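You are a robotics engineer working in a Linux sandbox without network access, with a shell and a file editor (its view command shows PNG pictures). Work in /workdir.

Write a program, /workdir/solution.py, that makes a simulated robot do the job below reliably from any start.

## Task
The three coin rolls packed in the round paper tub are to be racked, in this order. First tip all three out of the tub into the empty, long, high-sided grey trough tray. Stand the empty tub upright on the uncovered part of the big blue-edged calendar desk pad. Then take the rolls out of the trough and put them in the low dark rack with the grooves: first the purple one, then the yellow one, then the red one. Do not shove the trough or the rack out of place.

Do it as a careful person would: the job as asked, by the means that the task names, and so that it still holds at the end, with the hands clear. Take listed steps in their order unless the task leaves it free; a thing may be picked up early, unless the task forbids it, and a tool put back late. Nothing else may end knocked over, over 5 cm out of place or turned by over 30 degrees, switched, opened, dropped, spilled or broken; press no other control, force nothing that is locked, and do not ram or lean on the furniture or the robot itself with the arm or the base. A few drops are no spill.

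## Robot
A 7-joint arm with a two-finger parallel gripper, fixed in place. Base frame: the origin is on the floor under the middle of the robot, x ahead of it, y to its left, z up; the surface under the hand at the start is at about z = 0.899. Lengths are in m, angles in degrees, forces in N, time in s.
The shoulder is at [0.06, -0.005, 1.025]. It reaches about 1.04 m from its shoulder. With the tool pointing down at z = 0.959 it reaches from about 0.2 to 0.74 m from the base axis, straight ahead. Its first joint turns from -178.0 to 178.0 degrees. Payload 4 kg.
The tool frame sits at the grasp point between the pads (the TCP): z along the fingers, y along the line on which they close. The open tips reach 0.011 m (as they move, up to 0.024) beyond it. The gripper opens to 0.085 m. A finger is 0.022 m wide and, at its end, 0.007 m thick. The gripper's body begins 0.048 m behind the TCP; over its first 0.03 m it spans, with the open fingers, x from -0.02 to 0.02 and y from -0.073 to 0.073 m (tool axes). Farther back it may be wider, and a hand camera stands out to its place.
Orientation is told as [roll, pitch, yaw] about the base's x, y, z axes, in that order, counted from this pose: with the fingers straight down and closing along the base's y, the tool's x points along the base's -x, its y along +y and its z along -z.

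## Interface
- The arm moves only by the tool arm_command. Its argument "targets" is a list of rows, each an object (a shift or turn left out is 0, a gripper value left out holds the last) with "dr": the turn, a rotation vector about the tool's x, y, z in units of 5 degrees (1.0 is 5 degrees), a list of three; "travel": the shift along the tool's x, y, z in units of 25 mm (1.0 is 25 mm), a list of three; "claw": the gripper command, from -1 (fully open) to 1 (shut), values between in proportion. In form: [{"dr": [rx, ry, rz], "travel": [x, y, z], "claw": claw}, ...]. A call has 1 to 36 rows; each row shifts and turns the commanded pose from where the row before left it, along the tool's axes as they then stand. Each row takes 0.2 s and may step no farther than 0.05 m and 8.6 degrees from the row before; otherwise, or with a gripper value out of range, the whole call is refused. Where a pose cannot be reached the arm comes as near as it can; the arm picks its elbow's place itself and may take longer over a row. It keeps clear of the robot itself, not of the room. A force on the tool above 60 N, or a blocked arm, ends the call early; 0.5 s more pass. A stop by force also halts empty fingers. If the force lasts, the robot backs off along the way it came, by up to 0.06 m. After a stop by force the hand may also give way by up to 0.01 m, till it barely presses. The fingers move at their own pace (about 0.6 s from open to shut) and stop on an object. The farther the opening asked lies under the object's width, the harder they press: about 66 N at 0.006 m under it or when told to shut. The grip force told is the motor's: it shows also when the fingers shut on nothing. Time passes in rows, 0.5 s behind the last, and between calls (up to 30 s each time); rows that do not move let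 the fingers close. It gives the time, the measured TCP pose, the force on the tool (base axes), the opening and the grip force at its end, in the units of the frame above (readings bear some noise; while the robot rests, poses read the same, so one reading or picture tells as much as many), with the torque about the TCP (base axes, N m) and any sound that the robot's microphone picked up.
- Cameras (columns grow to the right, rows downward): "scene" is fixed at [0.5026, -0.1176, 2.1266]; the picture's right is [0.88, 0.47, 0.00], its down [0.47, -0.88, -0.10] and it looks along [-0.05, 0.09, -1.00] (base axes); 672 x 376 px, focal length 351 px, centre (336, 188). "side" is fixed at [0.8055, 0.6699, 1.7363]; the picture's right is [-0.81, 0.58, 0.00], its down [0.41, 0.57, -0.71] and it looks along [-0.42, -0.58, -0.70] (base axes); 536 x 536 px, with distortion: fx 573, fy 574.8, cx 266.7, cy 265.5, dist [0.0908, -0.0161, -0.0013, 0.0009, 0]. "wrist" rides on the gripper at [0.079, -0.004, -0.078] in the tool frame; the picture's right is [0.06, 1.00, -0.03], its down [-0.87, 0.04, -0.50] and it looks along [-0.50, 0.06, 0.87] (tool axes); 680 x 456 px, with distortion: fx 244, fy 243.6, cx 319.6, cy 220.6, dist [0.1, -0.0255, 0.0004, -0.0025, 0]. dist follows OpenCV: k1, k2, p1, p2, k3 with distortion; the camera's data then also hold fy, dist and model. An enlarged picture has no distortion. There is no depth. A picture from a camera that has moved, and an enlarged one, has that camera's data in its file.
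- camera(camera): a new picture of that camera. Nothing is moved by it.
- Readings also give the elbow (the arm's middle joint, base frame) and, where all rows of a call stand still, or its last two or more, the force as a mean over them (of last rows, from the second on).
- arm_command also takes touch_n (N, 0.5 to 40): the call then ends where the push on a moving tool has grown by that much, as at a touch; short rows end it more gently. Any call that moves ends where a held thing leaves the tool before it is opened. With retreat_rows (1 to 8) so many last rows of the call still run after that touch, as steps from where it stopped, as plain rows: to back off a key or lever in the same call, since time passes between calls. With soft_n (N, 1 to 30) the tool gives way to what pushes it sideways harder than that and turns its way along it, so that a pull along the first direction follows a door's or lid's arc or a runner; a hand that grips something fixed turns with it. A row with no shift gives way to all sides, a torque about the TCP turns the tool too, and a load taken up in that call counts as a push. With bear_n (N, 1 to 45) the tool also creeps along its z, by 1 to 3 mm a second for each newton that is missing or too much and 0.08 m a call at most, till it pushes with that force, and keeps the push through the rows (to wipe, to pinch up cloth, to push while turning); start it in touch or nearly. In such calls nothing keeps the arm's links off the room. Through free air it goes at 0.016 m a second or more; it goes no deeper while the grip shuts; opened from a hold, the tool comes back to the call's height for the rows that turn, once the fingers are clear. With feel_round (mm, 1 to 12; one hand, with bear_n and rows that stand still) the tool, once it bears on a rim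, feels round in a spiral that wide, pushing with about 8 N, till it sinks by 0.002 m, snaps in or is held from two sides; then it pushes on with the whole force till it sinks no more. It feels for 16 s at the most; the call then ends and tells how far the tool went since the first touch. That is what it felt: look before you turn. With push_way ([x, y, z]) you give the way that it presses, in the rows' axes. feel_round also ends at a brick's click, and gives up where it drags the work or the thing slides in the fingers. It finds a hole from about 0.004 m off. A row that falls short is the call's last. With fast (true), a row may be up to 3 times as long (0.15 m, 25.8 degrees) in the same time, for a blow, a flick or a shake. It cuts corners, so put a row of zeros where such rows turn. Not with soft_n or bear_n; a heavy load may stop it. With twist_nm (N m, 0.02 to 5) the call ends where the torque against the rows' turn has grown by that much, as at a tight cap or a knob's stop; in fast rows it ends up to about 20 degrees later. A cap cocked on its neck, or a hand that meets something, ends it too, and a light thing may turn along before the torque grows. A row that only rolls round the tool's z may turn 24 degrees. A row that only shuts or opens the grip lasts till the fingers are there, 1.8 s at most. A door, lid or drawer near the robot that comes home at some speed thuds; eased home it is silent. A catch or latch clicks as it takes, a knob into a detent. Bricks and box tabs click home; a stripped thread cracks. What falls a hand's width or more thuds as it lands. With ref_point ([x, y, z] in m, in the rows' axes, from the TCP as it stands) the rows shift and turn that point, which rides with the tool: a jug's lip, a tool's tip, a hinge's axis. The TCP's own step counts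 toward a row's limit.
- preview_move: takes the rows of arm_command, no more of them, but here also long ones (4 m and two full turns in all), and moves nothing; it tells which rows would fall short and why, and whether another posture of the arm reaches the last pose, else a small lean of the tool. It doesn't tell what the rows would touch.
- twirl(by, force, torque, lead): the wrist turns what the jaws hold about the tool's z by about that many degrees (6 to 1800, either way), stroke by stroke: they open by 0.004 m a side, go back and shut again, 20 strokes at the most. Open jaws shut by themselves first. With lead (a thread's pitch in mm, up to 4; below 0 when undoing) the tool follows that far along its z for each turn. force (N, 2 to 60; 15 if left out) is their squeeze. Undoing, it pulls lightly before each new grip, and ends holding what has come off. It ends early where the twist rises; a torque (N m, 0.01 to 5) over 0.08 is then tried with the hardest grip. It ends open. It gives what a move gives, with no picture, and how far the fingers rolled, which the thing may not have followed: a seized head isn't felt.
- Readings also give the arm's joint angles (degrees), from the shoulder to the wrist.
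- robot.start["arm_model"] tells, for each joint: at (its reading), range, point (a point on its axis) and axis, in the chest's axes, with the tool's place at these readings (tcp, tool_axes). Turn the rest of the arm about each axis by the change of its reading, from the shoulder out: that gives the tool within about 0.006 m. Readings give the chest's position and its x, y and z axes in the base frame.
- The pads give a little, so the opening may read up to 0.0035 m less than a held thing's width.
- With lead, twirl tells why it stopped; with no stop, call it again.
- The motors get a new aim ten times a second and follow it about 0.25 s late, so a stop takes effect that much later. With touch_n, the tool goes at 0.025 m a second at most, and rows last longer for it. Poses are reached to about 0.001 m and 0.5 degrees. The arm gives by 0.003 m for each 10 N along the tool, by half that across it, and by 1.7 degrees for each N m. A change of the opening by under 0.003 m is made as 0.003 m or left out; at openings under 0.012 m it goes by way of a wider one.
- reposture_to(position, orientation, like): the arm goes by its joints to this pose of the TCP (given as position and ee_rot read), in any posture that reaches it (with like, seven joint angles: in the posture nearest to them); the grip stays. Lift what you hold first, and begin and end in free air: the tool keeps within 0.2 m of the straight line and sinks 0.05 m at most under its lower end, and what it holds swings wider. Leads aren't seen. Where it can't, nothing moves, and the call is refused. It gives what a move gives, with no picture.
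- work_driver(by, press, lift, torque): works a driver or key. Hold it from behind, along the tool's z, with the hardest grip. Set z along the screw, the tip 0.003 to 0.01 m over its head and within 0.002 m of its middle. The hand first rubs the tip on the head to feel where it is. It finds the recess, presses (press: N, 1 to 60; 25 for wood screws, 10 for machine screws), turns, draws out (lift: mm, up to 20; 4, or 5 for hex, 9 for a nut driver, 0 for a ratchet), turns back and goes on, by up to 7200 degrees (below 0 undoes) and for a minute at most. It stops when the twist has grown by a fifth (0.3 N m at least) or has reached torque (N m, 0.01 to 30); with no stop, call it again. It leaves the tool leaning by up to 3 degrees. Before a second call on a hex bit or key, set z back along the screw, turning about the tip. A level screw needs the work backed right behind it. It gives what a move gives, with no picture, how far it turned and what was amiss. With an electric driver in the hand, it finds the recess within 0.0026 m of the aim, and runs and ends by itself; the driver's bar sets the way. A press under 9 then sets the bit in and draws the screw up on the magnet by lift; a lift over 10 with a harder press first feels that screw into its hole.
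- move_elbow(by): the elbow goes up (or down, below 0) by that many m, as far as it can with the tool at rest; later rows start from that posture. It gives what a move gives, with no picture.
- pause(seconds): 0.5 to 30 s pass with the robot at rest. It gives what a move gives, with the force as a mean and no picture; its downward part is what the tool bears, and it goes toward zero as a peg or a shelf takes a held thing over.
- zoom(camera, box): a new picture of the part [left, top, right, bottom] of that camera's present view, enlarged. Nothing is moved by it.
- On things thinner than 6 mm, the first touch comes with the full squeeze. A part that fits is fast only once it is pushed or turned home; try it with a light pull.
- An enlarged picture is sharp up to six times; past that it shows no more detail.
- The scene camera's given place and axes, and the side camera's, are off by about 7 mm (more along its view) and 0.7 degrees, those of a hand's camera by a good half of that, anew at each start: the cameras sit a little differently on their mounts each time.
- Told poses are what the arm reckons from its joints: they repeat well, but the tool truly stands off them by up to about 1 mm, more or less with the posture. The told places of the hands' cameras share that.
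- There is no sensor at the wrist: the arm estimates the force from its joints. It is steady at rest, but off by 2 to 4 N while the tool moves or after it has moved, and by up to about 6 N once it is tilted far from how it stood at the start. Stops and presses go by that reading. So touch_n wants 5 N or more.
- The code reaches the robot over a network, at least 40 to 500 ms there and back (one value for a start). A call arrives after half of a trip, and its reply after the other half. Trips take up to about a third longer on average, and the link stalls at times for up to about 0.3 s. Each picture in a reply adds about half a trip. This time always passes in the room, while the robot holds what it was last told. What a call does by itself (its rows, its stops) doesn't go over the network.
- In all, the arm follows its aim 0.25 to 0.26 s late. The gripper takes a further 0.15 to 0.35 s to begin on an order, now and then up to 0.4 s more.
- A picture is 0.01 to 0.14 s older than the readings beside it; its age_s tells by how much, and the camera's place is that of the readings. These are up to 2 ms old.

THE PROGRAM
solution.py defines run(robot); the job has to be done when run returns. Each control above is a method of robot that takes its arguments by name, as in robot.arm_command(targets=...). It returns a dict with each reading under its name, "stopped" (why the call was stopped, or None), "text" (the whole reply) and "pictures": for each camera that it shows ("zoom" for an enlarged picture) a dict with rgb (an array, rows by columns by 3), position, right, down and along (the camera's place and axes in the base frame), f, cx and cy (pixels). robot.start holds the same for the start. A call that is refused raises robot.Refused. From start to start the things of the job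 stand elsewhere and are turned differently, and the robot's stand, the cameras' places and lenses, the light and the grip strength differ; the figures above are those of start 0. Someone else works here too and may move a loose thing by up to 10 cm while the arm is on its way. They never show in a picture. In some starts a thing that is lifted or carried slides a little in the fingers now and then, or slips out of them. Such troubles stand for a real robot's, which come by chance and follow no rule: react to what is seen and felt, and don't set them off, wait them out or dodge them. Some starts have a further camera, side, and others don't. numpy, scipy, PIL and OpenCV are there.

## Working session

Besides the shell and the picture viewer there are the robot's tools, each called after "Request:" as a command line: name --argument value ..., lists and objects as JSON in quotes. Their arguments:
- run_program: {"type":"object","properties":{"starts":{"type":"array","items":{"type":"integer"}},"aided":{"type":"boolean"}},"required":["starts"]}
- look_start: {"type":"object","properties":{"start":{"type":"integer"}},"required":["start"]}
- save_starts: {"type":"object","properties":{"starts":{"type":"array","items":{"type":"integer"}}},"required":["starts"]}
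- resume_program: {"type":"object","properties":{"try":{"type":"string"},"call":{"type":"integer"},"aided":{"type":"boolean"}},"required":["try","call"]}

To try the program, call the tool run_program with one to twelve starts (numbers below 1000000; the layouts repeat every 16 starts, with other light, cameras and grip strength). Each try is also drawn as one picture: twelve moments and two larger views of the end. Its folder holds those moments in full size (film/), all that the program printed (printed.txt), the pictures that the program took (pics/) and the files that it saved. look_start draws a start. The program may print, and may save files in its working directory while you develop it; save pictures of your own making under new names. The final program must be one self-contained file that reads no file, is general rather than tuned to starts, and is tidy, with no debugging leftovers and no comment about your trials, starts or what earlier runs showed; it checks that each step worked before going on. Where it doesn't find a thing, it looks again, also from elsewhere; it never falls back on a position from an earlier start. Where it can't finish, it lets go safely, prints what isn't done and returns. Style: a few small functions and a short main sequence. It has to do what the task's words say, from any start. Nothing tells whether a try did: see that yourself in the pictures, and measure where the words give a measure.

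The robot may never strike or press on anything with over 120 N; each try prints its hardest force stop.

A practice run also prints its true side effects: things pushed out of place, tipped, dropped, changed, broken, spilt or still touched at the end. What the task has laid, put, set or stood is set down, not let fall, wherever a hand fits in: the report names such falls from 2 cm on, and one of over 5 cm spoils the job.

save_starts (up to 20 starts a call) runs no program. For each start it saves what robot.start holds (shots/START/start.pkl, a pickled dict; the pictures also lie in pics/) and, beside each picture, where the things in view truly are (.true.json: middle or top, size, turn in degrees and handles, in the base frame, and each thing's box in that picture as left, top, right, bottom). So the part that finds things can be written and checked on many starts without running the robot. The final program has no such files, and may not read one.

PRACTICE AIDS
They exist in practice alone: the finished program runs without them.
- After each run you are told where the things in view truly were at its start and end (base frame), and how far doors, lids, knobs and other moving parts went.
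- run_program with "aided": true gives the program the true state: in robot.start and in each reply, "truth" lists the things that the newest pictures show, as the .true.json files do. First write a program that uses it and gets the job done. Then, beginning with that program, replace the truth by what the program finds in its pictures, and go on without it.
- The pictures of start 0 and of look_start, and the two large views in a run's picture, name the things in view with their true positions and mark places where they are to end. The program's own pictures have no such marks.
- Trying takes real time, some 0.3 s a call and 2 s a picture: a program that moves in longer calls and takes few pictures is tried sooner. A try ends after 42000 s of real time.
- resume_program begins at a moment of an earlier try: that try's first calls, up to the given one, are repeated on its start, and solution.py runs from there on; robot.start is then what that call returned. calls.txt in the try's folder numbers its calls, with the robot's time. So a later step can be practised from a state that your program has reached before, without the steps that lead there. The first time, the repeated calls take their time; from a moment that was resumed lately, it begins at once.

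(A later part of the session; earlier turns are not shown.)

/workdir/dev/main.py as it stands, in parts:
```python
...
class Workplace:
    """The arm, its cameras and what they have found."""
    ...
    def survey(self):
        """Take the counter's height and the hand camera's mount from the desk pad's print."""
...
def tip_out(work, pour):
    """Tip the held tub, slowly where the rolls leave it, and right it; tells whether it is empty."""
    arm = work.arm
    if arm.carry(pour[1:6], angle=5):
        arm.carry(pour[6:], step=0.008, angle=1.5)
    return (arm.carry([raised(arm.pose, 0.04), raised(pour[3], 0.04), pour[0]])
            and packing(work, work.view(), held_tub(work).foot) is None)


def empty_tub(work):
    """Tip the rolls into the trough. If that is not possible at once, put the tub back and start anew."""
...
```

Request:
resume_program --try "045_start70012" --call 48 --aided true

```text
start 70012: the program ran to its end; ended at 103 s after 38 calls; force stops 0; side effects: tub tipped; tub is still touched; picture: runs/046_start70012/film.png
truly, at the start (base frame, m): paper tub middle [0.495, 0.183, 0.935], turned -68.0 degrees; narrow tray middle [0.42, -0.083, 0.925], turned 91.0 degrees; desk pad top [0.482, 0.368, 0.903], turned -86.0 degrees; two euro coin roll middle [0.508, 0.189, 0.917], turned 112.0 degrees; coin roll tray middle [0.503, -0.555, 0.909], turned -75.0 degrees; one euro coin roll middle [0.479, 0.176, 0.916], turned 108.0 degrees; five cent coin roll middle [0.493, 0.173, 0.937], turned 129.0 degrees; player card middle [0.621, -0.009, 0.948], turned -91.0 degrees; ok key middle [0.633, 0.091, 0.934], slid to -0.0 (shut 0.0, open 0.002); player card middle [0.657, -0.01, 0.948], turned -91.0 degrees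; pay out key middle [0.629, 0.143, 0.934], slid to -0.0 (shut 0.0, open 0.002); plus ten key middle [0.671, 0.094, 0.934], slid to -0.0 (shut 0.0, open 0.002); plus five key middle [0.667, 0.146, 0.934], slid to -0.0 (shut 0.0, open 0.002); player card middle [0.693, -0.011, 0.948], turned -91.0 degrees; zero key middle [0.618, -0.132, 0.92], slid to -0.0 (shut 0.0, open 0.002); comma key middle [0.62, -0.16, 0.92], slid to -0.0 (shut 0.0, open 0.002)
truly, at the end (base frame, m): paper tub middle [0.422, -0.059, 1.06], turned -179.0 degrees; narrow tray middle [0.418, -0.089, 0.925], turned 91.0 degrees; desk pad top [0.482, 0.368, 0.903], turned -86.0 degrees; two euro coin roll middle [0.411, -0.094, 0.917], turned 26.0 degrees; coin roll tray middle [0.503, -0.555, 0.909], turned -75.0 degrees; one euro coin roll middle [0.499, -0.103, 0.916], turned 149.0 degrees; five cent coin roll middle [0.396, -0.147, 0.915], turned 1.0 degrees; zero key middle [0.618, -0.132, 0.92], slid to -0.0 (shut 0.0, open 0.002); player card middle [0.621, -0.009, 0.948], turned -91.0 degrees; comma key middle [0.62, -0.16, 0.92], slid to -0.0 (shut 0.0, open 0.002); equals key middle [0.622, -0.188, 0.92], slid to -0.0 (shut 0.0, open 0.002); one key middle [0.644, -0.13, 0.92], slid to -0.0 (shut 0.0, open 0.002); plus key middle [0.624, -0.216, 0.92], slid to -0.0 (shut 0.0, open 0.002); two key middle [0.646, -0.158, 0.92], slid to -0.0 (shut 0.0, open 0.002); player card middle [0.657, -0.01, 0.948], turned -91.0 degrees; three key middle [0.648, -0.186, 0.919], slid to -0.0 (shut 0.0, open 0.002)
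truly, parts that move: ok key slides from 0 (shut) to 2 (open) mm: -0 at the start, -0 to -0 on the way, -0 at the end; pay out key slides from 0 (shut) to 2 (open) mm: -0 at the start, -0 to -0 on the way, -0 at the end; plus ten key slides from 0 (shut) to 2 (open) mm: -0 at the start, -0 to -0 on the way, -0 at the end; plus five key slides from 0 (shut) to 2 (open) mm: -0 at the start, -0 to -0 on the way, -0 at the end; zero key slides from 0 (shut) to 2 (open) mm: -0 at the start, -0 to -0 on the way, -0 at the end; comma key slides from 0 (shut) to 2 (open) mm: -0 at the start, -0 to -0 on the way, -0 at the end; one key slides from 0 (shut) to 2 (open) mm: -0 at the start, -0 to -0 on the way, -0 at the end; equals key slides from 0 (shut) to 2 (open) mm: -0 at the start, -0 to -0 on the way, -0 at the end
```

```bash
cd /workdir; cp dev/main.py solution.py; grep " P \|CRASH" runs/046*/log.txt | tr -d "'(),"
```

```text
 82.0 P plan np.float640.03879058354761244 33 0
 86.9 P 70 tr [0 0 25] tu [-3 -48 106] pu [-1 -57 82] ye [-4 -67 105] re [5 -35 91]
 88.3 P 75 tr [0 0 25] tu [-3 -45 106] pu [-1 -56 82] ye [-4 -64 106] re [5 -33 90]
 89.7 P 79 tr [0 0 25] tu [-3 -41 104] pu [-1 -54 81] ye [-4 -60 105] re [5 -31 87]
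 91.2 P 83 tr [0 0 25] tu [-3 -39 102] pu [-1 -54 81] ye [-4 -58 105] re [5 -30 85]
 92.6 P 87 tr [0 0 25] tu [-2 -37 99] pu [-1 -52 79] ye [-3 -56 103] re [6 -28 81]
 94.0 P 91 tr [0 0 25] tu [-3 -34 98] pu [-1 -40 77] ye [-6 -23 96] re [6 -14 78]
 95.5 P 95 tr [0 0 25] tu [-3 -34 98] pu [0 -41 77] ye [-7 -20 91] re [8 -10 75]
 97.0 P 100 tr [2 6 25] tu [-3 -31 106] pu [9 11 17] ye [-76 25 16] re [25 64 15]
 98.4 P 104 tr [2 6 25] tu [-3 -29 112] pu [9 11 17] ye [-79 21 16] re [25 64 15]
 99.8 P 108 tr [2 6 25] tu [-3 -27 129] pu [9 11 17] ye [-79 21 16] re [25 64 15]
101.2 P 112 tr [2 6 25] tu [-2 -25 153] pu [9 11 17] ye [-79 21 16] re [25 64 15]
102.4 P 113 tr [2 6 25] tu [-2 -24 160] pu [9 11 17] ye [-79 21 16] re [25 64 15]
```

```bash
cd /workdir/dev; cat > p12.py <<'E'

def _run(robot):
    work=Workplace(robot); work.survey(); empty_tub(work)
E
sed 's/arm.carry(pour\[6:\], step=0.008, angle=1.5)/arm.carry(pour[6:], step=0.008, angle=0.5)/' main.py | cat - hooks.py p12.py > ../solution.py; grep -c "angle=0.5" ../solution.py
```

```text
1
```

Request:
run_program --starts '[70012,76,204,220,236,70014]' --aided true

```text
start 70012: the program ran to its end; ended at 107 s after 53 calls; force stops 0; side effects: tub is still touched; picture: runs/047_start70012/film.png
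truly, at the start (base frame, m): paper tub middle [0.495, 0.183, 0.935], turned -68.0 degrees; narrow tray middle [0.42, -0.083, 0.925], turned 91.0 degrees; desk pad top [0.482, 0.368, 0.903], turned -86.0 degrees; two euro coin roll middle [0.508, 0.189, 0.917], turned 112.0 degrees; coin roll tray middle [0.503, -0.555, 0.909], turned -75.0 degrees; one euro coin roll middle [0.479, 0.176, 0.916], turned 108.0 degrees; five cent coin roll middle [0.493, 0.173, 0.937], turned 129.0 degrees; player card middle [0.621, -0.009, 0.948], turned -91.0 degrees; ok key middle [0.633, 0.091, 0.934], slid to -0.0 (shut 0.0, open 0.002); player card middle [0.657, -0.01, 0.948], turned -91.0 degrees; pay out key middle [0.629, 0.143, 0.934], slid to -0.0 (shut 0.0, open 0.002); plus ten key middle [0.671, 0.094, 0.934], slid to -0.0 (shut 0.0, open 0.002); plus five key middle [0.667, 0.146, 0.934], slid to -0.0 (shut 0.0, open 0.002); player card middle [0.693, -0.011, 0.948], turned -91.0 degrees; zero key middle [0.618, -0.132, 0.92], slid to -0.0 (shut 0.0, open 0.002); comma key middle [0.62, -0.16, 0.92], slid to -0.0 (shut 0.0, open 0.002)
truly, at the end (base frame, m): paper tub middle [0.418, -0.031, 1.018], turned 171.0 degrees; narrow tray middle [0.421, -0.091, 0.925], turned 92.0 degrees; desk pad top [0.482, 0.368, 0.903], turned -86.0 degrees; two euro coin roll middle [0.412, -0.123, 0.917], turned 2.0 degrees; coin roll tray middle [0.503, -0.555, 0.909], turned -75.0 degrees; one euro coin roll middle [0.414, -0.061, 0.916], turned 9.0 degrees; five cent coin roll middle [0.409, -0.148, 0.915], turned 2.0 degrees; player card middle [0.621, -0.009, 0.948], turned -91.0 degrees; ok key middle [0.633, 0.091, 0.934], slid to -0.0 (shut 0.0, open 0.002); player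 card middle [0.657, -0.01, 0.948], turned -91.0 degrees; pay out key middle [0.629, 0.143, 0.934], slid to -0.0 (shut 0.0, open 0.002); zero key middle [0.618, -0.132, 0.92], slid to -0.0 (shut 0.0, open 0.002); plus ten key middle [0.671, 0.094, 0.934], slid to -0.0 (shut 0.0, open 0.002); player card middle [0.693, -0.011, 0.948], turned -91.0 degrees; comma key middle [0.62, -0.16, 0.92], slid to -0.0 (shut 0.0, open 0.002); one key middle [0.644, -0.13, 0.92], slid to -0.0 (shut 0.0, open 0.002)
truly, parts that move: ok key slides from 0 (shut) to 2 (open) mm: -0 at the start, -0 to -0 on the way, -0 at the end; pay out key slides from 0 (shut) to 2 (open) mm: -0 at the start, -0 to -0 on the way, -0 at the end; plus ten key slides from 0 (shut) to 2 (open) mm: -0 at the start, -0 to -0 on the way, -0 at the end; plus five key slides from 0 (shut) to 2 (open) mm: -0 at the start, -0 to -0 on the way, -0 at the end; zero key slides from 0 (shut) to 2 (open) mm: -0 at the start, -0 to -0 on the way, -0 at the end; comma key slides from 0 (shut) to 2 (open) mm: -0 at the start, -0 to -0 on the way, -0 at the end; one key slides from 0 (shut) to 2 (open) mm: -0 at the start, -0 to -0 on the way, -0 at the end; equals key slides from 0 (shut) to 2 (open) mm: -0 at the start, -0 to -0 on the way, -0 at the end

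start 76: the program ran to its end; ended at 114 s after 53 calls; force stops 0; side effects: tub is still touched; picture: runs/047_start76/film.png
truly, at the start (base frame, m): paper tub middle [0.495, 0.183, 0.935], turned -68.0 degrees; narrow tray middle [0.42, -0.083, 0.925], turned 91.0 degrees; desk pad top [0.482, 0.368, 0.903], turned -86.0 degrees; two euro coin roll middle [0.508, 0.189, 0.917], turned 112.0 degrees; coin roll tray middle [0.503, -0.555, 0.909], turned -75.0 degrees; one euro coin roll middle [0.479, 0.176, 0.916], turned 108.0 degrees; five cent coin roll middle [0.493, 0.173, 0.937], turned 129.0 degrees; player card middle [0.621, -0.009, 0.948], turned -91.0 degrees; ok key middle [0.633, 0.091, 0.934], slid to -0.0 (shut 0.0, open 0.002); pay out key middle [0.629, 0.143, 0.934], slid to -0.0 (shut 0.0, open 0.002); player card middle [0.657, -0.01, 0.948], turned -91.0 degrees; plus ten key middle [0.671, 0.094, 0.934], slid to -0.0 (shut 0.0, open 0.002); plus five key middle [0.667, 0.146, 0.934], slid to -0.0 (shut 0.0, open 0.002); player card middle [0.693, -0.011, 0.948], turned -91.0 degrees; zero key middle [0.618, -0.132, 0.92], slid to -0.0 (shut 0.0, open 0.002); card rack middle [0.691, -0.011, 0.913], turned -91.0 degrees
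truly, at the end (base frame, m): paper tub middle [0.418, -0.032, 1.016], turned 171.0 degrees; narrow tray middle [0.42, -0.086, 0.925], turned 91.0 degrees; desk pad top [0.482, 0.368, 0.903], turned -86.0 degrees; two euro coin roll middle [0.416, -0.107, 0.917], turned 1.0 degrees; coin roll tray middle [0.503, -0.555, 0.909], turned -75.0 degrees; one euro coin roll middle [0.418, -0.057, 0.916], turned 1.0 degrees; five cent coin roll middle [0.425, -0.143, 0.915], turned 1.0 degrees; player card middle [0.621, -0.009, 0.948], turned -91.0 degrees; ok key middle [0.633, 0.091, 0.934], slid to -0.0 (shut 0.0, open 0.002); player card middle [0.657, -0.01, 0.948], turned -91.0 degrees; pay out key middle [0.629, 0.143, 0.934], slid to -0.0 (shut 0.0, open 0.002); zero key middle [0.618, -0.132, 0.92], slid to -0.0 (shut 0.0, open 0.002); plus ten key middle [0.671, 0.094, 0.934], slid to -0.0 (shut 0.0, open 0.002); player card middle [0.693, -0.011, 0.948], turned -91.0 degrees; comma key middle [0.62, -0.16, 0.92], slid to -0.0 (shut 0.0, open 0.002); one key middle [0.644, -0.13, 0.92], slid to -0.0 (shut 0.0, open 0.002)
truly, parts that move: ok key slides from 0 (shut) to 2 (open) mm: -0 at the start, -0 to -0 on the way, -0 at the end; pay out key slides from 0 (shut) to 2 (open) mm: -0 at the start, -0 to -0 on the way, -0 at the end; plus ten key slides from 0 (shut) to 2 (open) mm: -0 at the start, -0 to -0 on the way, -0 at the end; plus five key slides from 0 (shut) to 2 (open) mm: -0 at the start, -0 to -0 on the way, -0 at the end; zero key slides from 0 (shut) to 2 (open) mm: -0 at the start, -0 to -0 on the way, -0 at the end; comma key slides from 0 (shut) to 2 (open) mm: -0 at the start, -0 to -0 on the way, -0 at the end; one key slides from 0 (shut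) to 2 (open) mm: -0 at the start, -0 to -0 on the way, -0 at the end; equals key slides from 0 (shut) to 2 (open) mm: -0 at the start, -0 to -0 on the way, -0 at the end

start 204: the program ran to its end; ended at 101 s after 53 calls; force stops 0; side effects: tub is still touched; picture: runs/047_start204/film.png
truly, at the start (base frame, m): paper tub middle [0.495, 0.182, 0.935], turned -68.0 degrees; narrow tray middle [0.42, -0.083, 0.925], turned 91.0 degrees; desk pad top [0.482, 0.368, 0.903], turned -86.0 degrees; two euro coin roll middle [0.508, 0.189, 0.917], turned 112.0 degrees; coin roll tray middle [0.503, -0.555, 0.909], turned -75.0 degrees; one euro coin roll middle [0.479, 0.176, 0.916], turned 108.0 degrees; five cent coin roll middle [0.493, 0.172, 0.937], turned 129.0 degrees; plus key middle [0.624, -0.216, 0.92], slid to -0.0 (shut 0.0, open 0.002); equals key middle [0.622, -0.188, 0.92], slid to -0.0 (shut 0.0, open 0.002); comma key middle [0.62, -0.16, 0.92], slid to -0.0 (shut 0.0, open 0.002); zero key middle [0.618, -0.132, 0.92], slid to -0.0 (shut 0.0, open 0.002); minus key middle [0.65, -0.214, 0.92], slid to -0.0 (shut 0.0, open 0.002); three key middle [0.648, -0.186, 0.92], slid to -0.0 (shut 0.0, open 0.002); two key middle [0.646, -0.158, 0.92], slid to -0.0 (shut 0.0, open 0.002); one key middle [0.644, -0.13, 0.92], slid to -0.0 (shut 0.0, open 0.002); ten euro banknote middle [0.66, -0.281, 0.905], its own corners [[0.6, -0.32, 0.904], [0.727, -0.308, 0.904], [0.72, -0.242, 0.904], [0.594, -0.253, 0.904]], 100% lying open
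truly, at the end (base frame, m): paper tub middle [0.417, -0.034, 1.019], turned 171.0 degrees; narrow tray middle [0.42, -0.094, 0.925], turned 92.0 degrees; desk pad top [0.482, 0.368, 0.903], turned -86.0 degrees; two euro coin roll middle [0.413, -0.122, 0.917], turned 2.0 degrees; coin roll tray middle [0.503, -0.555, 0.909], turned -75.0 degrees; one euro coin roll middle [0.408, -0.097, 0.916], turned 2.0 degrees; five cent coin roll middle [0.414, -0.147, 0.915], turned 2.0 degrees; player card middle [0.621, -0.009, 0.948], turned -91.0 degrees; ok key middle [0.633, 0.091, 0.934], slid to -0.0 (shut 0.0, open 0.002); player card middle [0.657, -0.01, 0.948], turned -91.0 degrees; pay out key middle [0.629, 0.143, 0.934], slid to -0.0 (shut 0.0, open 0.002); zero key middle [0.618, -0.132, 0.92], slid to -0.0 (shut 0.0, open 0.002); plus ten key middle [0.671, 0.094, 0.934], slid to -0.0 (shut 0.0, open 0.002); player card middle [0.693, -0.011, 0.948], turned -91.0 degrees; comma key middle [0.62, -0.16, 0.92], slid to -0.0 (shut 0.0, open 0.002); one key middle [0.644, -0.13, 0.92], slid to -0.0 (shut 0.0, open 0.002)
truly, parts that move: plus key slides from 0 (shut) to 2 (open) mm: -0 at the start, -0 to -0 on the way, -0 at the end; equals key slides from 0 (shut) to 2 (open) mm: -0 at the start, -0 to -0 on the way, -0 at the end; comma key slides from 0 (shut) to 2 (open) mm: -0 at the start, -0 to -0 on the way, -0 at the end; zero key slides from 0 (shut) to 2 (open) mm: -0 at the start, -0 to -0 on the way, -0 at the end; minus key slides from 0 (shut) to 2 (open) mm: -0 at the start, -0 to -0 on the way, -0 at the end; three key slides from 0 (shut) to 2 (open) mm: -0 at the start, -0 to -0 on the way, -0 at the end; two key slides from 0 (shut)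 to 2 (open) mm: -0 at the start, -0 to -0 on the way, -0 at the end; one key slides from 0 (shut) to 2 (open) mm: -0 at the start, -0 to -0 on the way, -0 at the end

start 220: the program ran to its end; ended at 100 s after 53 calls; force stops 0; side effects: tub is still touched; picture: runs/047_start220/film.png
truly, at the start (base frame, m): paper tub middle [0.495, 0.182, 0.935], turned -68.0 degrees; narrow tray middle [0.42, -0.083, 0.925], turned 91.0 degrees; desk pad top [0.482, 0.368, 0.903], turned -86.0 degrees; two euro coin roll middle [0.508, 0.189, 0.917], turned 112.0 degrees; coin roll tray middle [0.503, -0.555, 0.909], turned -75.0 degrees; one euro coin roll middle [0.479, 0.176, 0.916], turned 108.0 degrees; five cent coin roll middle [0.492, 0.172, 0.937], turned 129.0 degrees; plus key middle [0.624, -0.216, 0.919], slid to -0.0 (shut 0.0, open 0.002); equals key middle [0.622, -0.188, 0.919], slid to -0.0 (shut 0.0, open 0.002); comma key middle [0.62, -0.16, 0.919], slid to -0.0 (shut 0.0, open 0.002); minus key middle [0.65, -0.214, 0.919], slid to -0.0 (shut 0.0, open 0.002); zero key middle [0.618, -0.132, 0.919], slid to -0.0 (shut 0.0, open 0.002); three key middle [0.648, -0.186, 0.919], slid to -0.0 (shut 0.0, open 0.002); two key middle [0.646, -0.158, 0.919], slid to -0.0 (shut 0.0, open 0.002); ten euro banknote middle [0.66, -0.281, 0.905], its own corners [[0.6, -0.32, 0.904], [0.727, -0.308, 0.904], [0.72, -0.242, 0.904], [0.594, -0.253, 0.904]], 100% lying open; one key middle [0.644, -0.13, 0.919], slid to -0.0 (shut 0.0, open 0.002)
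truly, at the end (base frame, m): paper tub middle [0.417, -0.031, 1.016], turned 171.0 degrees; narrow tray middle [0.42, -0.086, 0.925], turned 91.0 degrees; desk pad top [0.482, 0.368, 0.903], turned -86.0 degrees; two euro coin roll middle [0.397, -0.044, 0.918], turned 13.0 degrees; coin roll tray middle [0.503, -0.555, 0.909], turned -75.0 degrees; one euro coin roll middle [0.426, -0.122, 0.916], turned 15.0 degrees; five cent coin roll middle [0.434, -0.143, 0.938], turned -82.0 degrees; player card middle [0.621, -0.009, 0.948], turned -91.0 degrees; ok key middle [0.633, 0.091, 0.933], slid to -0.0 (shut 0.0, open 0.002); player card middle [0.657, -0.01, 0.948], turned -91.0 degrees; pay out key middle [0.629, 0.143, 0.933], slid to -0.0 (shut 0.0, open 0.002); zero key middle [0.618, -0.132, 0.919], slid to -0.0 (shut 0.0, open 0.002); plus ten key middle [0.671, 0.094, 0.933], slid to -0.0 (shut 0.0, open 0.002); player card middle [0.693, -0.011, 0.948], turned -91.0 degrees; comma key middle [0.62, -0.16, 0.919], slid to -0.0 (shut 0.0, open 0.002); one key middle [0.644, -0.13, 0.919], slid to -0.0 (shut 0.0, open 0.002)
truly, parts that move: plus key slides from 0 (shut) to 2 (open) mm: -0 at the start, -0 to -0 on the way, -0 at the end; equals key slides from 0 (shut) to 2 (open) mm: -0 at the start, -0 to -0 on the way, -0 at the end; comma key slides from 0 (shut) to 2 (open) mm: -0 at the start, -0 to -0 on the way, -0 at the end; minus key slides from 0 (shut) to 2 (open) mm: -0 at the start, -0 to -0 on the way, -0 at the end; zero key slides from 0 (shut) to 2 (open) mm: -0 at the start, -0 to -0 on the way, -0 at the end; three key slides from 0 (shut) to 2 (open) mm: -0 at the start, -0 to -0 on the way, -0 at the end; two key slides from 0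 (shut) to 2 (open) mm: -0 at the start, -0 to -0 on the way, -0 at the end; one key slides from 0 (shut) to 2 (open) mm: -0 at the start, -0 to -0 on the way, -0 at the end

start 236: the program ran to its end; ended at 100 s after 53 calls; force stops 0; side effects: tub is still touched; picture: runs/047_start236/film.png
truly, at the start (base frame, m): paper tub middle [0.495, 0.183, 0.935], turned -68.0 degrees; narrow tray middle [0.42, -0.083, 0.925], turned 91.0 degrees; desk pad top [0.482, 0.368, 0.903], turned -86.0 degrees; two euro coin roll middle [0.508, 0.189, 0.917], turned 112.0 degrees; coin roll tray middle [0.503, -0.555, 0.909], turned -75.0 degrees; one euro coin roll middle [0.479, 0.176, 0.916], turned 108.0 degrees; five cent coin roll middle [0.492, 0.173, 0.937], turned 128.0 degrees; player card middle [0.621, -0.009, 0.948], turned -91.0 degrees; zero key middle [0.618, -0.132, 0.92], slid to -0.0 (shut 0.0, open 0.002); comma key middle [0.62, -0.16, 0.919], slid to -0.0 (shut 0.0, open 0.002); equals key middle [0.622, -0.188, 0.919], slid to -0.0 (shut 0.0, open 0.002); plus key middle [0.624, -0.216, 0.92], slid to -0.0 (shut 0.0, open 0.002); one key middle [0.644, -0.13, 0.919], slid to -0.0 (shut 0.0, open 0.002); two key middle [0.646, -0.158, 0.919], slid to -0.0 (shut 0.0, open 0.002); player card middle [0.657, -0.01, 0.948], turned -91.0 degrees; three key middle [0.648, -0.186, 0.919], slid to -0.0 (shut 0.0, open 0.002)
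truly, at the end (base frame, m): paper tub middle [0.417, -0.033, 1.017], turned 171.0 degrees; narrow tray middle [0.42, -0.085, 0.925], turned 91.0 degrees; desk pad top [0.482, 0.368, 0.903], turned -86.0 degrees; two euro coin roll middle [0.411, -0.043, 0.918], turned 1.0 degrees; coin roll tray middle [0.503, -0.555, 0.909], turned -75.0 degrees; one euro coin roll middle [0.424, -0.12, 0.916], turned 1.0 degrees; five cent coin roll middle [0.421, -0.142, 0.915], turned 1.0 degrees; player card middle [0.621, -0.009, 0.948], turned -91.0 degrees; ok key middle [0.633, 0.091, 0.934], slid to -0.0 (shut 0.0, open 0.002); player card middle [0.657, -0.01, 0.948], turned -91.0 degrees; pay out key middle [0.629, 0.143, 0.934], slid to -0.0 (shut 0.0, open 0.002); zero key middle [0.618, -0.132, 0.92], slid to -0.0 (shut 0.0, open 0.002); plus ten key middle [0.671, 0.094, 0.933], slid to -0.0 (shut 0.0, open 0.002); player card middle [0.693, -0.011, 0.948], turned -91.0 degrees; comma key middle [0.62, -0.16, 0.919], slid to -0.0 (shut 0.0, open 0.002); one key middle [0.644, -0.13, 0.919], slid to -0.0 (shut 0.0, open 0.002)
truly, parts that move: zero key slides from 0 (shut) to 2 (open) mm: -0 at the start, -0 to -0 on the way, -0 at the end; comma key slides from 0 (shut) to 2 (open) mm: -0 at the start, -0 to -0 on the way, -0 at the end; equals key slides from 0 (shut) to 2 (open) mm: -0 at the start, -0 to -0 on the way, -0 at the end; plus key slides from 0 (shut) to 2 (open) mm: -0 at the start, -0 to -0 on the way, -0 at the end; one key slides from 0 (shut) to 2 (open) mm: -0 at the start, -0 to -0 on the way, -0 at the end; two key slides from 0 (shut) to 2 (open) mm: -0 at the start, -0 to -0 on the way, -0 at the end; three key slides from 0 (shut) to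 2 (open) mm: -0 at the start, -0 to -0 on the way, -0 at the end; pay out key slides from 0 (shut) to 2 (open) mm: -0 at the start, -0 to -0 on the way, -0 at the end

start 70014: the program ran to its end; ended at 101 s after 53 calls; force stops 0; side effects: tub is still touched; picture: runs/047_start70014/film.png
truly, at the start (base frame, m): paper tub middle [0.499, 0.083, 0.934], turned -85.0 degrees; narrow tray middle [0.394, -0.066, 0.924], turned 65.0 degrees; desk pad top [0.506, 0.265, 0.902], turned -96.0 degrees; two euro coin roll middle [0.513, 0.084, 0.916], turned 95.0 degrees; coin roll tray middle [0.321, -0.401, 0.908], turned 91.0 degrees; one euro coin roll middle [0.486, 0.082, 0.915], turned 95.0 degrees; five cent coin roll middle [0.497, 0.082, 0.934], turned -85.0 degrees; pay out key middle [0.614, 0.018, 0.933], slid to -0.0 (shut 0.0, open 0.002); desk pad middle [0.564, 0.435, 0.901], turned -96.0 degrees; mug middle [0.43, 0.538, 0.944], turned 123.0 degrees; plus five key middle [0.652, 0.015, 0.933], slid to -0.0 (shut 0.0, open 0.002); ok key middle [0.609, -0.033, 0.933], slid to -0.0 (shut 0.0, open 0.002); tally sheet middle [0.4, 0.548, 0.903], its own corners [[0.354, 0.626, 0.903], [0.341, 0.478, 0.903], [0.446, 0.47, 0.903], [0.458, 0.617, 0.903]], 100% lying open; plus ten key middle [0.646, -0.037, 0.933], slid to -0.0 (shut 0.0, open 0.002)
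truly, at the end (base frame, m): paper tub middle [0.413, -0.02, 1.017], turned 155.0 degrees; narrow tray middle [0.394, -0.067, 0.924], turned 65.0 degrees; desk pad top [0.506, 0.265, 0.902], turned -96.0 degrees; two euro coin roll middle [0.417, -0.017, 0.916], turned -25.0 degrees; coin roll tray middle [0.321, -0.401, 0.908], turned 91.0 degrees; one euro coin roll middle [0.391, -0.084, 0.916], turned -11.0 degrees; five cent coin roll middle [0.374, -0.12, 0.915], turned 155.0 degrees; pay out key middle [0.614, 0.018, 0.933], slid to -0.0 (shut 0.0, open 0.002); ok key middle [0.609, -0.033, 0.933], slid to -0.0 (shut 0.0, open 0.002); plus five key middle [0.652, 0.015, 0.933], slid to -0.0 (shut 0.0, open 0.002); plus ten key middle [0.646, -0.037, 0.933], slid to -0.0 (shut 0.0, open 0.002); player card middle [0.588, -0.158, 0.947], turned -93.0 degrees; player card middle [0.624, -0.16, 0.947], turned -93.0 degrees; card terminal middle [0.679, -0.014, 0.927], turned -96.0 degrees; player card middle [0.66, -0.162, 0.947], turned -93.0 degrees; card rack middle [0.658, -0.162, 0.912], turned -93.0 degrees
truly, parts that move: pay out key slides from 0 (shut) to 2 (open) mm: -0 at the start, -0 to -0 on the way, -0 at the end; plus five key slides from 0 (shut) to 2 (open) mm: -0 at the start, -0 to -0 on the way, -0 at the end; ok key slides from 0 (shut) to 2 (open) mm: -0 at the start, -0 to -0 on the way, -0 at the end; plus ten key slides from 0 (shut) to 2 (open) mm: -0 at the start, -0 to -0 on the way, -0 at the end; zero key slides from 0 (shut) to 2 (open) mm: -0 at the start, -0 to -0 on the way, -0 at the end; comma key slides from 0 (shut) to 2 (open) mm: -0 at the start, -0 to -0 on the way, -0 at the end; one key slides from 0 (shut) to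 2 (open) mm: -0 at the start, -0 to -0 on the way, -0 at the end; equals key slides from 0 (shut) to 2 (open) mm: -0 at the start, -0 to -0 on the way, -0 at the end
```

```bash
cd /workdir; cp dev/main.py solution.py
```

```text
(no output)
```

```bash
cd /workdir && diff dev/main.py solution.py && echo same; grep -n "def tip_out" -A75 dev/main.py
```

```text
same
761:def tip_out(work, pour):
762-    """Tip the held tub, slowly where the rolls leave it, and right it; tells whether it is empty."""
763-    arm = work.arm
764-    if arm.carry(pour[1:6], angle=5):
765-        arm.carry(pour[6:], step=0.008, angle=1.5)
766-    return (arm.carry([raised(arm.pose, 0.04), raised(pour[3], 0.04), pour[0]])
767-            and packing(work, work.view(), held_tub(work).foot) is None)
768-
769-
770-def empty_tub(work):
771-    """Tip the rolls into the trough. If that is not possible at once, put the tub back and start anew."""
772-    arm, doubted = work.arm, None
773-    for _ in range(6):
774-        work.locate(TROUGH)
775-        packed = packing(work, work.locate(TUB), work.places[TUB].foot)
776-        if packed is None:
777-            return
778-        pour = take_tub(work, packed)
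779-        if not pour:
780-            continue
781-        if arm.carry(path(arm.pose, pour[0]), step=0.025, angle=6):
782-            if not (work.still_there(TROUGH) or doubted and same_place(doubted, work.places[TROUGH])):
783-                doubted = work.places[TROUGH]
784-            elif tip_out(work, pour):
785-                return
786-        arm.put_back()
787-        work.places[TUB] = held_tub(work)
788-    raise Trouble("the tub could not be emptied")
789-
790-
791-def stand_tub(work):
792-    """Act and look until the empty tub has been set down on the bare pad and is seen standing there."""
793-    arm, spot = work.arm, next(work.pad_spots())
794-    for _ in range(5):
795-        stood = False
796-        if arm.holding or take_tub(work, None):
797-            stand = holding(work.pinch, spot + TUB.height * UP, turn(UP, azimuth(spot) - 80))
798-            arm.carry(path(arm.pose, raised(stand, 0.06)))
799-            stood = arm.set_down(stand)
800-            work.places[TUB] = held_tub(work)
801-        if packing(work, work.locate(TUB), work.places[TUB].foot) is not None:
802-            empty_tub(work)
803-        elif stood and apart(work.places[TUB].foot, spot) < 0.03:
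804-            return
805-    raise Trouble("the tub could not be stood on the pad")
806-
807-
808-# ---------------------------------------------------------------- the rolls
809-
810-ROOMY = ((0.007, 0), (0.004, 0), (0.005, -0.002), (0.005, 0.002))
811-STYLES = (Style(True, True, (8, 16, 26), (0.003, 0.006), (0.006, 0.003), ROOMY),
812-          Style(False, True, (12,), (0.01,), (0.006, 0.003, 0.0015), ROOMY),
813-          Style(False, False, (12, 24, 34, 44), (0.012,), (0.002, -0.001), ((0.0015, 0),)))
814-
815-
816-def both_ways(amounts):
817-    return [0] + [sign * amount for amount in amounts for sign in (-1, 1)]
818-
819-
820-def best_first(options):
821-    return [option for _, option in sorted(options, key=lambda pair: -pair[0])]
822-
823-
824-def frames(axis, endwise, leans):
825-    """Tool rotations that close on a roll's ends or sides, each with its lean about the roll."""
826-    down = axis * axis[2] - UP
827-    for sign, lean in itertools.product((1, -1), both_ways(leans)):
828-        z = turn(axis, lean) @ down / np.linalg.norm(down)
829-        y = sign * (axis if endwise else np.cross(axis, z))
830-        yield np.c_[np.cross(y, z), y, z], lean
831-
832-
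833-def awkwardness(work, pose):
834-    """A cost for hanging the hand's body low, stretching the arm far or winding the wrist to its end."""
835-    low = work.counter + 0.1 - placed(HAND_BODY, pose)[:, 2].min()
836-    far = apart(backed(pose, 0.23)[0], SHOULDER) - 0.62
```

```bash
cd /workdir && sed -i 's/arm.carry(pour\[6:\], step=0.008, angle=1.5)/arm.carry(pour[6:], step=0.008, angle=0.5)/' dev/main.py && cp dev/main.py solution.py && cp dev/main.py dev/main_v10.py && cat solution.py | sed -n 1,420p
```

```text
"""Tip three coin rolls from a tub into a trough, stand the tub on the desk pad, rack the rolls.

Lengths are in metres and angles in degrees. A pose is (position, rotation matrix) of the tool.
"""
import itertools
from collections import namedtuple

import cv2
import numpy as np
from scipy.optimize import least_squares
from scipy.spatial.transform import Rotation as Rot

Thing = namedtuple("Thing", "name length width height least_match")
Kind = namedtuple("Kind", "name length radius hues saturation")
Place = namedtuple("Place", "foot yaw")
Roll = namedtuple("Roll", "kind centre axis")
Style = namedtuple("Style", "endwise firm leans shifts depths plays")
Grasp = namedtuple("Grasp", "pose opening width endwise held firm")

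TUB = Thing("tub", 0.105, 0.105, 0.069, 1.45)
TROUGH = Thing("trough", 0.300, 0.142, 0.049, 1.75)
RACK = Thing("rack", 0.300, 0.125, 0.018, 2.1)
KINDS = (Kind("purple", 0.057, 0.0130, (-112, -40), 0.135),
         Kind("yellow", 0.060, 0.0117, (32, 80), 0.22),
         Kind("red", 0.069, 0.0107, (-30, 30), 0.28))
WALL, FLOOR, PAD, RIB, GROOVE = 0.003, 0.004, 0.003, 0.012, 0.037
ROUGH_COUNTER, FLYING_LEVEL, CARRYING_HEIGHT = 0.9, 1.12, 0.092
UP = np.array([0.0, 0.0, 1.0])
SHOULDER = np.array([0.06, 0.0, 0.0])
DOWN = np.diag([-1.0, 1.0, -1.0])
CELL = 0.003


class Trouble(Exception):
    """A step of the job cannot be done."""


# ---------------------------------------------------------------- geometry

def heading(angle):
    return np.array([np.cos(np.radians(angle)), np.sin(np.radians(angle)), 0.0])


def bearing(v):
    return np.degrees(np.arctan2(v[1], v[0]))


def wrap(angle, low=-180, span=360):
    return (angle - low) % span + low


def turn(axis, angle):
    return Rot.from_rotvec(angle * np.asarray(axis, float), degrees=True).as_matrix()


def at_height(p, z):
    return np.array([p[0], p[1], z])


def apart(a, b):
    return np.linalg.norm((a - b)[..., :2], axis=-1)


def raised(pose, by):
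    return pose[0] + by * UP, pose[1]


def backed(pose, by):
    return pose[0] - by * pose[1][:, 2], pose[1]


def local(points, place):
    return (points - place.foot) @ turn(UP, place.yaw)


def same_place(a, b):
    return apart(a.foot, b.foot) < 0.009 and abs(wrap(a.yaw - b.yaw, -90, 180)) < 2.3


def azimuth(p):
    return bearing(p - SHOULDER)


def leaning(R):
    """The rotation vector that takes the tool from pointing straight down to pointing as R does."""
    axis = np.cross(-UP, R[:, 2])
    return axis * np.arctan2(np.linalg.norm(axis), -R[2, 2]) / (np.linalg.norm(axis) + 1e-12)


def wrist_angle(pose):
    p, R = pose
    return wrap(bearing(Rot.from_rotvec(-leaning(R)).apply(R[:, 0])) - azimuth(p))


def path(start, goal):
    """Poses on the straight line from start to goal that do not wind up the wrist."""
    a, b = (np.r_[p, wrist_angle((p, R)), leaning(R)] for p, R in (start, goal))
    return [(x[:3], Rot.from_rotvec(x[4:]).as_matrix() @ turn(UP, azimuth(x[:3]) + x[3] - 180) @ DOWN)
            for x in np.linspace(a, b, int(abs(b[3] - a[3]) / 45) + 2)[1:]]


def aloft(pose):
    """The pose drawn in to an easy reach and raised clear of all that stands on the counter."""
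    p, R = pose
    return at_height(SHOULDER + min(apart(p, SHOULDER), 0.58) * heading(azimuth(p)), max(p[2], FLYING_LEVEL)), R


# ---------------------------------------------------------------- the arm

class Arm:
    """Moves the tool through poses in the base frame."""

    def __init__(self, robot):
        self.robot, self.reply, self.holding = robot, robot.start, False
        self.pose = self.taken_at = self.measured()

    def went_through(self, reply):
        self.reply = reply
        self.holding &= reply["grip_width"] > 0.002 and "left the tool" not in (reply["stopped"] or "")
        return not reply["stopped"]

    def measured(self):
        rotation = Rot.from_euler("xyz", self.reply["ee_rot"], degrees=True).as_matrix()
        return np.array(self.reply["position"]), rotation @ DOWN

    def rows(self, way, step, angle):
        (p, R), rows = self.pose, []
        for q, Q in way:
            spin = Rot.from_matrix(R.T @ Q).as_rotvec(degrees=True)
            count = int(max(np.linalg.norm(q - p) / step, np.linalg.norm(spin) / angle)) + 1
            for _ in range(count):
                rows.append({"dr": (spin / count / 5).tolist(),
                             "travel": (R.T @ (q - p) / count / 0.025).tolist()})
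                R = R @ turn(spin, 1 / count)
            p, R = q, Q
        return rows

    def preview(self, way):
        return self.robot.preview_move(targets=self.rows(way, 9, 999))["text"]

    def reaches(self, way):
        return "fall short" not in self.preview(way)

    def follow(self, way, step=0.035, angle=7, **options):
        """Go through the poses; tells whether the last one was reached."""
        rows = self.rows(way, step, angle)
        for i in range(0, len(rows), 36):
            if not self.went_through(self.robot.arm_command(targets=rows[i:i + 36], **options)):
                break
        arrived = not self.reply["stopped"] and np.linalg.norm(self.measured()[0] - way[-1][0]) < 0.006
        self.pose = way[-1] if arrived else self.measured()
        return arrived

    def feel(self, pose):
        """Go gently to the pose or to the first touch; tells how far short of it the tool is."""
        self.follow([pose], step=0.01, touch_n=8)
        return np.linalg.norm(self.pose[0] - pose[0])

    def rise(self, z):
        if self.pose[0][2] < z - 0.002:
            self.follow([raised(self.pose, z - self.pose[0][2])], step=0.02)

    def swing(self, pose):
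        """Go high through the air to the pose, if it can be by the joints, which leaves the elbow up."""
        self.follow([aloft(self.pose)])
        self.rise(FLYING_LEVEL - 0.01)
        try:
            self.went_through(self.robot.reposture_to(
                position=pose[0].tolist(), like=[azimuth(pose[0]), 20, 0, 80, 0, 90, wrist_angle(pose)],
                orientation=Rot.from_matrix(pose[1] @ DOWN).as_euler("xyz", degrees=True).tolist()))
            self.pose = self.measured()
        except self.robot.Refused:
            pass

    def fly(self, pose):
        """Go to the pose from above; tells whether that worked."""
        if "no clear posture" in self.preview(path(self.pose, pose)):
            return False
        self.swing(aloft(pose))
        way = path(self.pose, aloft(pose)) + [pose]
        return self.reaches(way) and self.follow(way)

    def open(self, width):
        self.holding = False
        self.went_through(self.robot.arm_command(targets=[{"claw": max(float(1 - width / 0.0425), -1)}]))

    def close(self):
        """Shut the fingers; gives the width of what they hold."""
        self.holding, self.taken_at = True, self.pose
        self.went_through(self.robot.arm_command(targets=[{"claw": 1}]))
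        return self.reply["grip_width"]

    def carry(self, way, **options):
        """Follow the way only as long as the hand holds something."""
        if not self.holding:
            return False
        arrived = self.follow(way, **options)
        if not self.holding:
            print(f"What the hand held slipped out at {self.reply['clock']:.0f} s.")
        return arrived

    def set_down(self, pose):
        """Lower what is held until it touches, about at the pose, and let go; False if it was lost before."""
        if self.carry([raised(pose, 0.03)]) or self.holding:
            self.feel(raised(pose, -0.004))
        kept = self.holding
        self.open(self.reply["grip_width"] + 0.011)
        return kept

    def put_back(self):
        self.carry(path(self.pose, raised(self.taken_at, 0.08)), step=0.025)
        self.set_down(self.taken_at)


# ---------------------------------------------------------------- pictures

class View:
    """A picture with its camera; mount is a shift and a turn that correct the camera's data."""

    def __init__(self, picture, mount=np.zeros(6), on_hand=True):
        axes = np.array([picture["right"], picture["down"], picture["along"]]).T
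        self.picture, self.on_hand = picture, on_hand
        self.origin = np.array(picture["position"]) + axes @ mount[:3]
        self.axes = axes @ Rot.from_rotvec(mount[3:]).as_matrix()
        self.lens = np.array([[picture["f"], 0, picture["cx"]],
                              [0, picture.get("fy", picture["f"]), picture["cy"]], [0, 0, 1.0]])
        self.dist = np.array(picture.get("dist", np.zeros(5)), float)

    def image(self):
        return np.log(self.picture["rgb"].astype(np.float32) + 12)

    def sample(self, points):
        """Log colours at a 2D array of points; NaN outside the picture and behind the fingers."""
        x, y, depth = np.moveaxis((points - self.origin) @ self.axes, -1, 0)
        x, y = x / depth, y / depth
        k1, k2, p1, p2, _ = self.dist
        r = x * x + y * y
        u = x * (1 + k1 * r + k2 * r * r) + 2 * p1 * x * y + p2 * (r + 2 * x * x)
        v = y * (1 + k1 * r + k2 * r * r) + 2 * p2 * x * y + p1 * (r + 2 * y * y)
        hidden = (depth < 0) | (r > 3) | (self.on_hand & (y > 0.27))
        u = np.where(hidden, -9, u * self.lens[0, 0] + self.lens[0, 2]).astype(np.float32)
        v = np.where(hidden, -9, v * self.lens[1, 1] + self.lens[1, 2]).astype(np.float32)
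        return cv2.remap(self.image(), u, v, cv2.INTER_LINEAR, borderValue=(np.nan,) * 3)

    def flat(self, points):
        """Coordinates of points in the ideal picture of focal length 1."""
        inner = (points - self.origin) @ self.axes
        return inner[:, :2] / inner[:, 2:]

    def on_plane(self, flat, z):
        rays = np.c_[flat, np.ones(len(flat))] @ self.axes.T
        return self.origin + rays * ((z - self.origin[2]) / rays[:, 2])[:, None]


def appearance(image):
    """Brightness, hue and saturation of log colours, all relative to the light surfaces."""
    light = image.mean(-1)
    tint = image - light[..., None]
    usable = image.max(-1) < np.log(262)
    level = np.percentile(light[usable], 75)
    red, green, blue = np.moveaxis(tint - np.median(tint[usable & (light > level - 0.3)], axis=0), -1, 0)
    a, b = 0.816 * (red - (green + blue) / 2), 0.707 * (green - blue)
    return light - level, np.degrees(np.arctan2(b, a)), np.hypot(a, b)


def top_view(views, centre, half, cell=CELL):
    """A level grid of points round centre and the log colours that the views show there."""
    xs, ys = (np.arange(-h, h, cell) for h in half)
    points = centre + np.stack(np.meshgrid(xs, ys, [0.0], indexing="ij"), -1)[:, :, 0]
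    image = views[0].sample(points)
    for view in views[1:]:
        image = np.where(np.isnan(image), view.sample(points), image)
    return points, image


def blur(image, sigma, unseen=0.0):
    return cv2.GaussianBlur(np.nan_to_num(image, nan=unseen).astype(np.float32), (0, 0), sigma)


def blobs(mask):
    """The connected parts of a mask, as arrays of (row, column), largest first."""
    count, labels, stats, _ = cv2.connectedComponentsWithStats(mask.astype(np.uint8))
    order = 1 + np.argsort(-stats[1:count, cv2.CC_STAT_AREA])
    return [np.argwhere(labels == i) for i in order[:10] if stats[i, cv2.CC_STAT_AREA] > 20]


def outline(thing):
    """Points on a thing's rim and their outward normals, about the middle of its foot."""
    if thing is TUB:
        normals = np.array([heading(a) for a in range(0, 360, 3)])
        return normals * thing.width / 2, normals
    half = np.array([thing.length, thing.width]) / 2
    sides = [(half[k % 2] * heading(90 * k) + t * heading(90 * k + 90), heading(90 * k))
             for k in range(4) for t in np.arange(0.005 - half[1 - k % 2], half[1 - k % 2] - 0.004, CELL)]
    return tuple(np.array(part) for part in zip(*sides))


def search(thing, views, centre, half, avoid=()):
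    """The best match of a thing's outline and inside near centre: its score and its place."""
    points, image = top_view(views, centre + thing.height * UP, half)
    light, hue, saturation = appearance(image)
    gx, gy = np.gradient(cv2.GaussianBlur(light, (0, 0), 0.6))
    power = gx * gx + gy * gy + 0.02 ** 2
    straight, slanted = blur((gx * gx - gy * gy) / power, 0.8), blur(2 * gx * gy / power, 0.8)
    around = 0.4 * ((light > -0.35) & (saturation < 0.2))
    if thing is TUB:
        inside = sum(np.minimum(8 * blur(coloured(kind, hue, saturation), 3), 1) for kind in KINDS)
        inside *= 0.05 if views[0].on_hand else 0.3
    elif thing is RACK:
        inside = 0.6 * ((light < -0.6) & (saturation < 0.2))
    else:
        inside = 0.6 * ((light > -0.9) & (saturation < 0.15)) - 0.5 * np.hypot(straight, slanted)
    allowed = np.all([np.isfinite(light)] + [apart(points, p) > 0.06 for p in avoid], axis=0)
    size = int(np.hypot(thing.length, thing.width) / 2 / CELL) + 7

    def gather(field, offsets, weights=1.0):
        kernel = np.zeros((2 * size + 1,) * 2, np.float32)
        np.add.at(kernel, tuple(np.round(offsets[:, :2] / CELL).astype(int).T + size), weights)
        return cv2.filter2D(field.astype(np.float32), -1, kernel / len(offsets), borderType=cv2.BORDER_CONSTANT)

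    matches = []
    for yaw in [0] if thing is TUB else range(0, 180, 4):
        rim, normals = (part @ turn(UP, yaw).T for part in outline(thing))
        nx, ny, _ = normals.T
        score = allowed * (gather(straight, rim, nx * nx - ny * ny) + gather(slanted, rim, 2 * nx * ny)
                           + gather(inside, np.vstack([0.15 * rim, 0.35 * rim, 0.55 * rim]))
                           + gather(around, rim + 0.015 * normals))
        best = np.unravel_index(score.argmax(), score.shape)
        matches.append((score[best], Place(at_height(points[best], centre[2]), yaw)))
    return max(matches, key=lambda match: match[0])


def refine(thing, view, place, steps=(0.0015, 0.0004)):
    """Shift a thing's outline onto the picture's edges: the place, and the share that is on one."""
    offsets = 0.0004 * np.arange(-60, 61)
    for step in steps:
        rim, normals = (part @ turn(UP, place.yaw).T for part in outline(thing))
        facing_away = ((view.origin - place.foot - rim) * normals).sum(1) < 0
        points = place.foot + rim + np.outer(facing_away | (thing is TUB), thing.height * UP)
        profiles = blur(view.sample(points[:, None] + offsets[:, None] * normals[:, None]).mean(-1), 1.5, np.nan)
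        reach = 3 if thing is TUB else 7
        rise = np.roll(profiles, -reach, axis=1) - np.roll(profiles, reach, axis=1)
        contrast = rise.clip(0) / 2 if thing is TUB else np.abs(rise) / 3
        votes = np.nan_to_num(contrast / (contrast + 0.1))
        moves = step * np.array(list(itertools.product(range(-7, 8), range(-7, 8), range(-4, 5))))
        moves[:, 2] *= 0 if thing is TUB else 8
        effects = np.c_[normals[:, :2], np.cross(rim, normals)[:, 2]]
        tally = votes[np.arange(len(rim)), np.clip(np.round(moves @ effects.T / 0.0004).astype(int) + 60, 0, 120)]
        best = tally.sum(1).argmax()
        place = Place(place.foot + np.r_[moves[best, :2], 0], place.yaw + np.degrees(moves[best, 2]))
    return place, np.mean(tally[best] > 0.25)


def bare_pad_spot(views, centre, half):
    """A roomy point of the light, bare area that lies within a long blue edge, or None."""
    points, image = top_view(views, centre, half)
    light, hue, saturation = appearance(image)
    bare = (blur(light, 1, -2) > -0.3) & (saturation < 0.2)
    room = cv2.distanceTransform(np.pad(bare, 1).astype(np.uint8), cv2.DIST_L2, 5)[1:-1, 1:-1] * CELL
    areas = blobs(room > 0.07)
    for edge in blobs((saturation > 0.25) & (hue > -175) & (hue < -115)):
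        gaps = [np.linalg.norm(area - edge.mean(0), axis=1).min() * CELL for area in areas]
        if np.ptp(edge, axis=0).max() * CELL > 0.16 and min(gaps, default=1) < 0.14:
            area = tuple(areas[np.argmin(gaps)].T)
            off_middle = apart(points[area], points[area].mean(0))
            return points[area][np.argmax(np.minimum(room[area], 0.1) - 0.2 * off_middle)]
    return None


def calibrate(pictures, spot):
    """The height of the printed surface round spot and the hand camera's mount, or None."""
    features = []
    for view in map(View, pictures):
        points, image = top_view([view], spot, (0.16, 0.16), 0.0007)
        detail = image.mean(-1) - cv2.GaussianBlur(image.mean(-1), (0, 0), 6)
        keys, marks = cv2.SIFT_create(2500, contrastThreshold=0.02).detectAndCompute(
            np.clip(128 + 400 * np.nan_to_num(detail), 0, 255).astype(np.uint8), None)
        if len(keys) < 20:
            return None
        where = points[0, 0] + 0.0007 * np.array([(key.pt[1], key.pt[0], 0) for key in keys])
        features.append((where, marks, view.flat(where)))
    pairs = []
    for (i, a), (j, b) in itertools.combinations(enumerate(features), 2):
        near = (apart(a[0][:, None], b[0]) < 0.035).astype(np.uint8)
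        matches = [m[0] for m in cv2.BFMatcher().knnMatch(a[1], b[1], 2, mask=near)
                   if len(m) == 2 and m[0].distance < 0.7 * m[1].distance]
        pairs.append((i, a[2][[m.queryIdx for m in matches]], j, b[2][[m.trainIdx for m in matches]]))

    def misfit(x):
        views = [View(picture, x[1:]) for picture in pictures]
        gaps = [views[j].flat(views[i].on_plane(a, x[0])) - b for i, a, j, b in pairs]
        return np.r_[250 * np.vstack(gaps).ravel(), x[1:4] / 0.003, x[4:] / 0.004]

    x = np.r_[spot[2], np.zeros(6)]
    for scale in (5, 1.5, 0.6):
        fit = least_squares(misfit, x, loss="cauchy", f_scale=scale, x_scale=1e-3)
        x = fit.x
    agreeing = (np.abs(fit.fun[:-6]).reshape(-1, 2).max(1, initial=0) < 1).sum()
    return (x[0], x[1:]) if agreeing >= 40 else None


def coloured(kind, hue, saturation):
    return (saturation > kind.saturation) & (hue > kind.hues[0]) & (hue < kind.hues[1])


def patches(kind, view):
    """The areas of a picture that have a roll's colour, as flat coordinates."""
    _, hue, saturation = appearance(blur(view.image(), 0.8))
    mask = cv2.morphologyEx(coloured(kind, hue, saturation).astype(np.uint8), cv2.MORPH_OPEN, np.ones((3, 3)))
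    mask = cv2.morphologyEx(mask, cv2.MORPH_CLOSE, np.ones((5, 5)))
    return [cv2.undistortPoints(blob[:, None, ::-1].astype(float), view.lens, view.dist)[:, 0]
            for blob in blobs(mask) if len(blob) > 80]


def long_axis(points):
    return np.linalg.svd(points - points.mean(0), full_matrices=False)[2][0]


def fit_roll(kind, sightings, rest):
    """Fit a cylinder to (view, patch) pairs, level at height rest if it can: the roll, the share that fits."""
```

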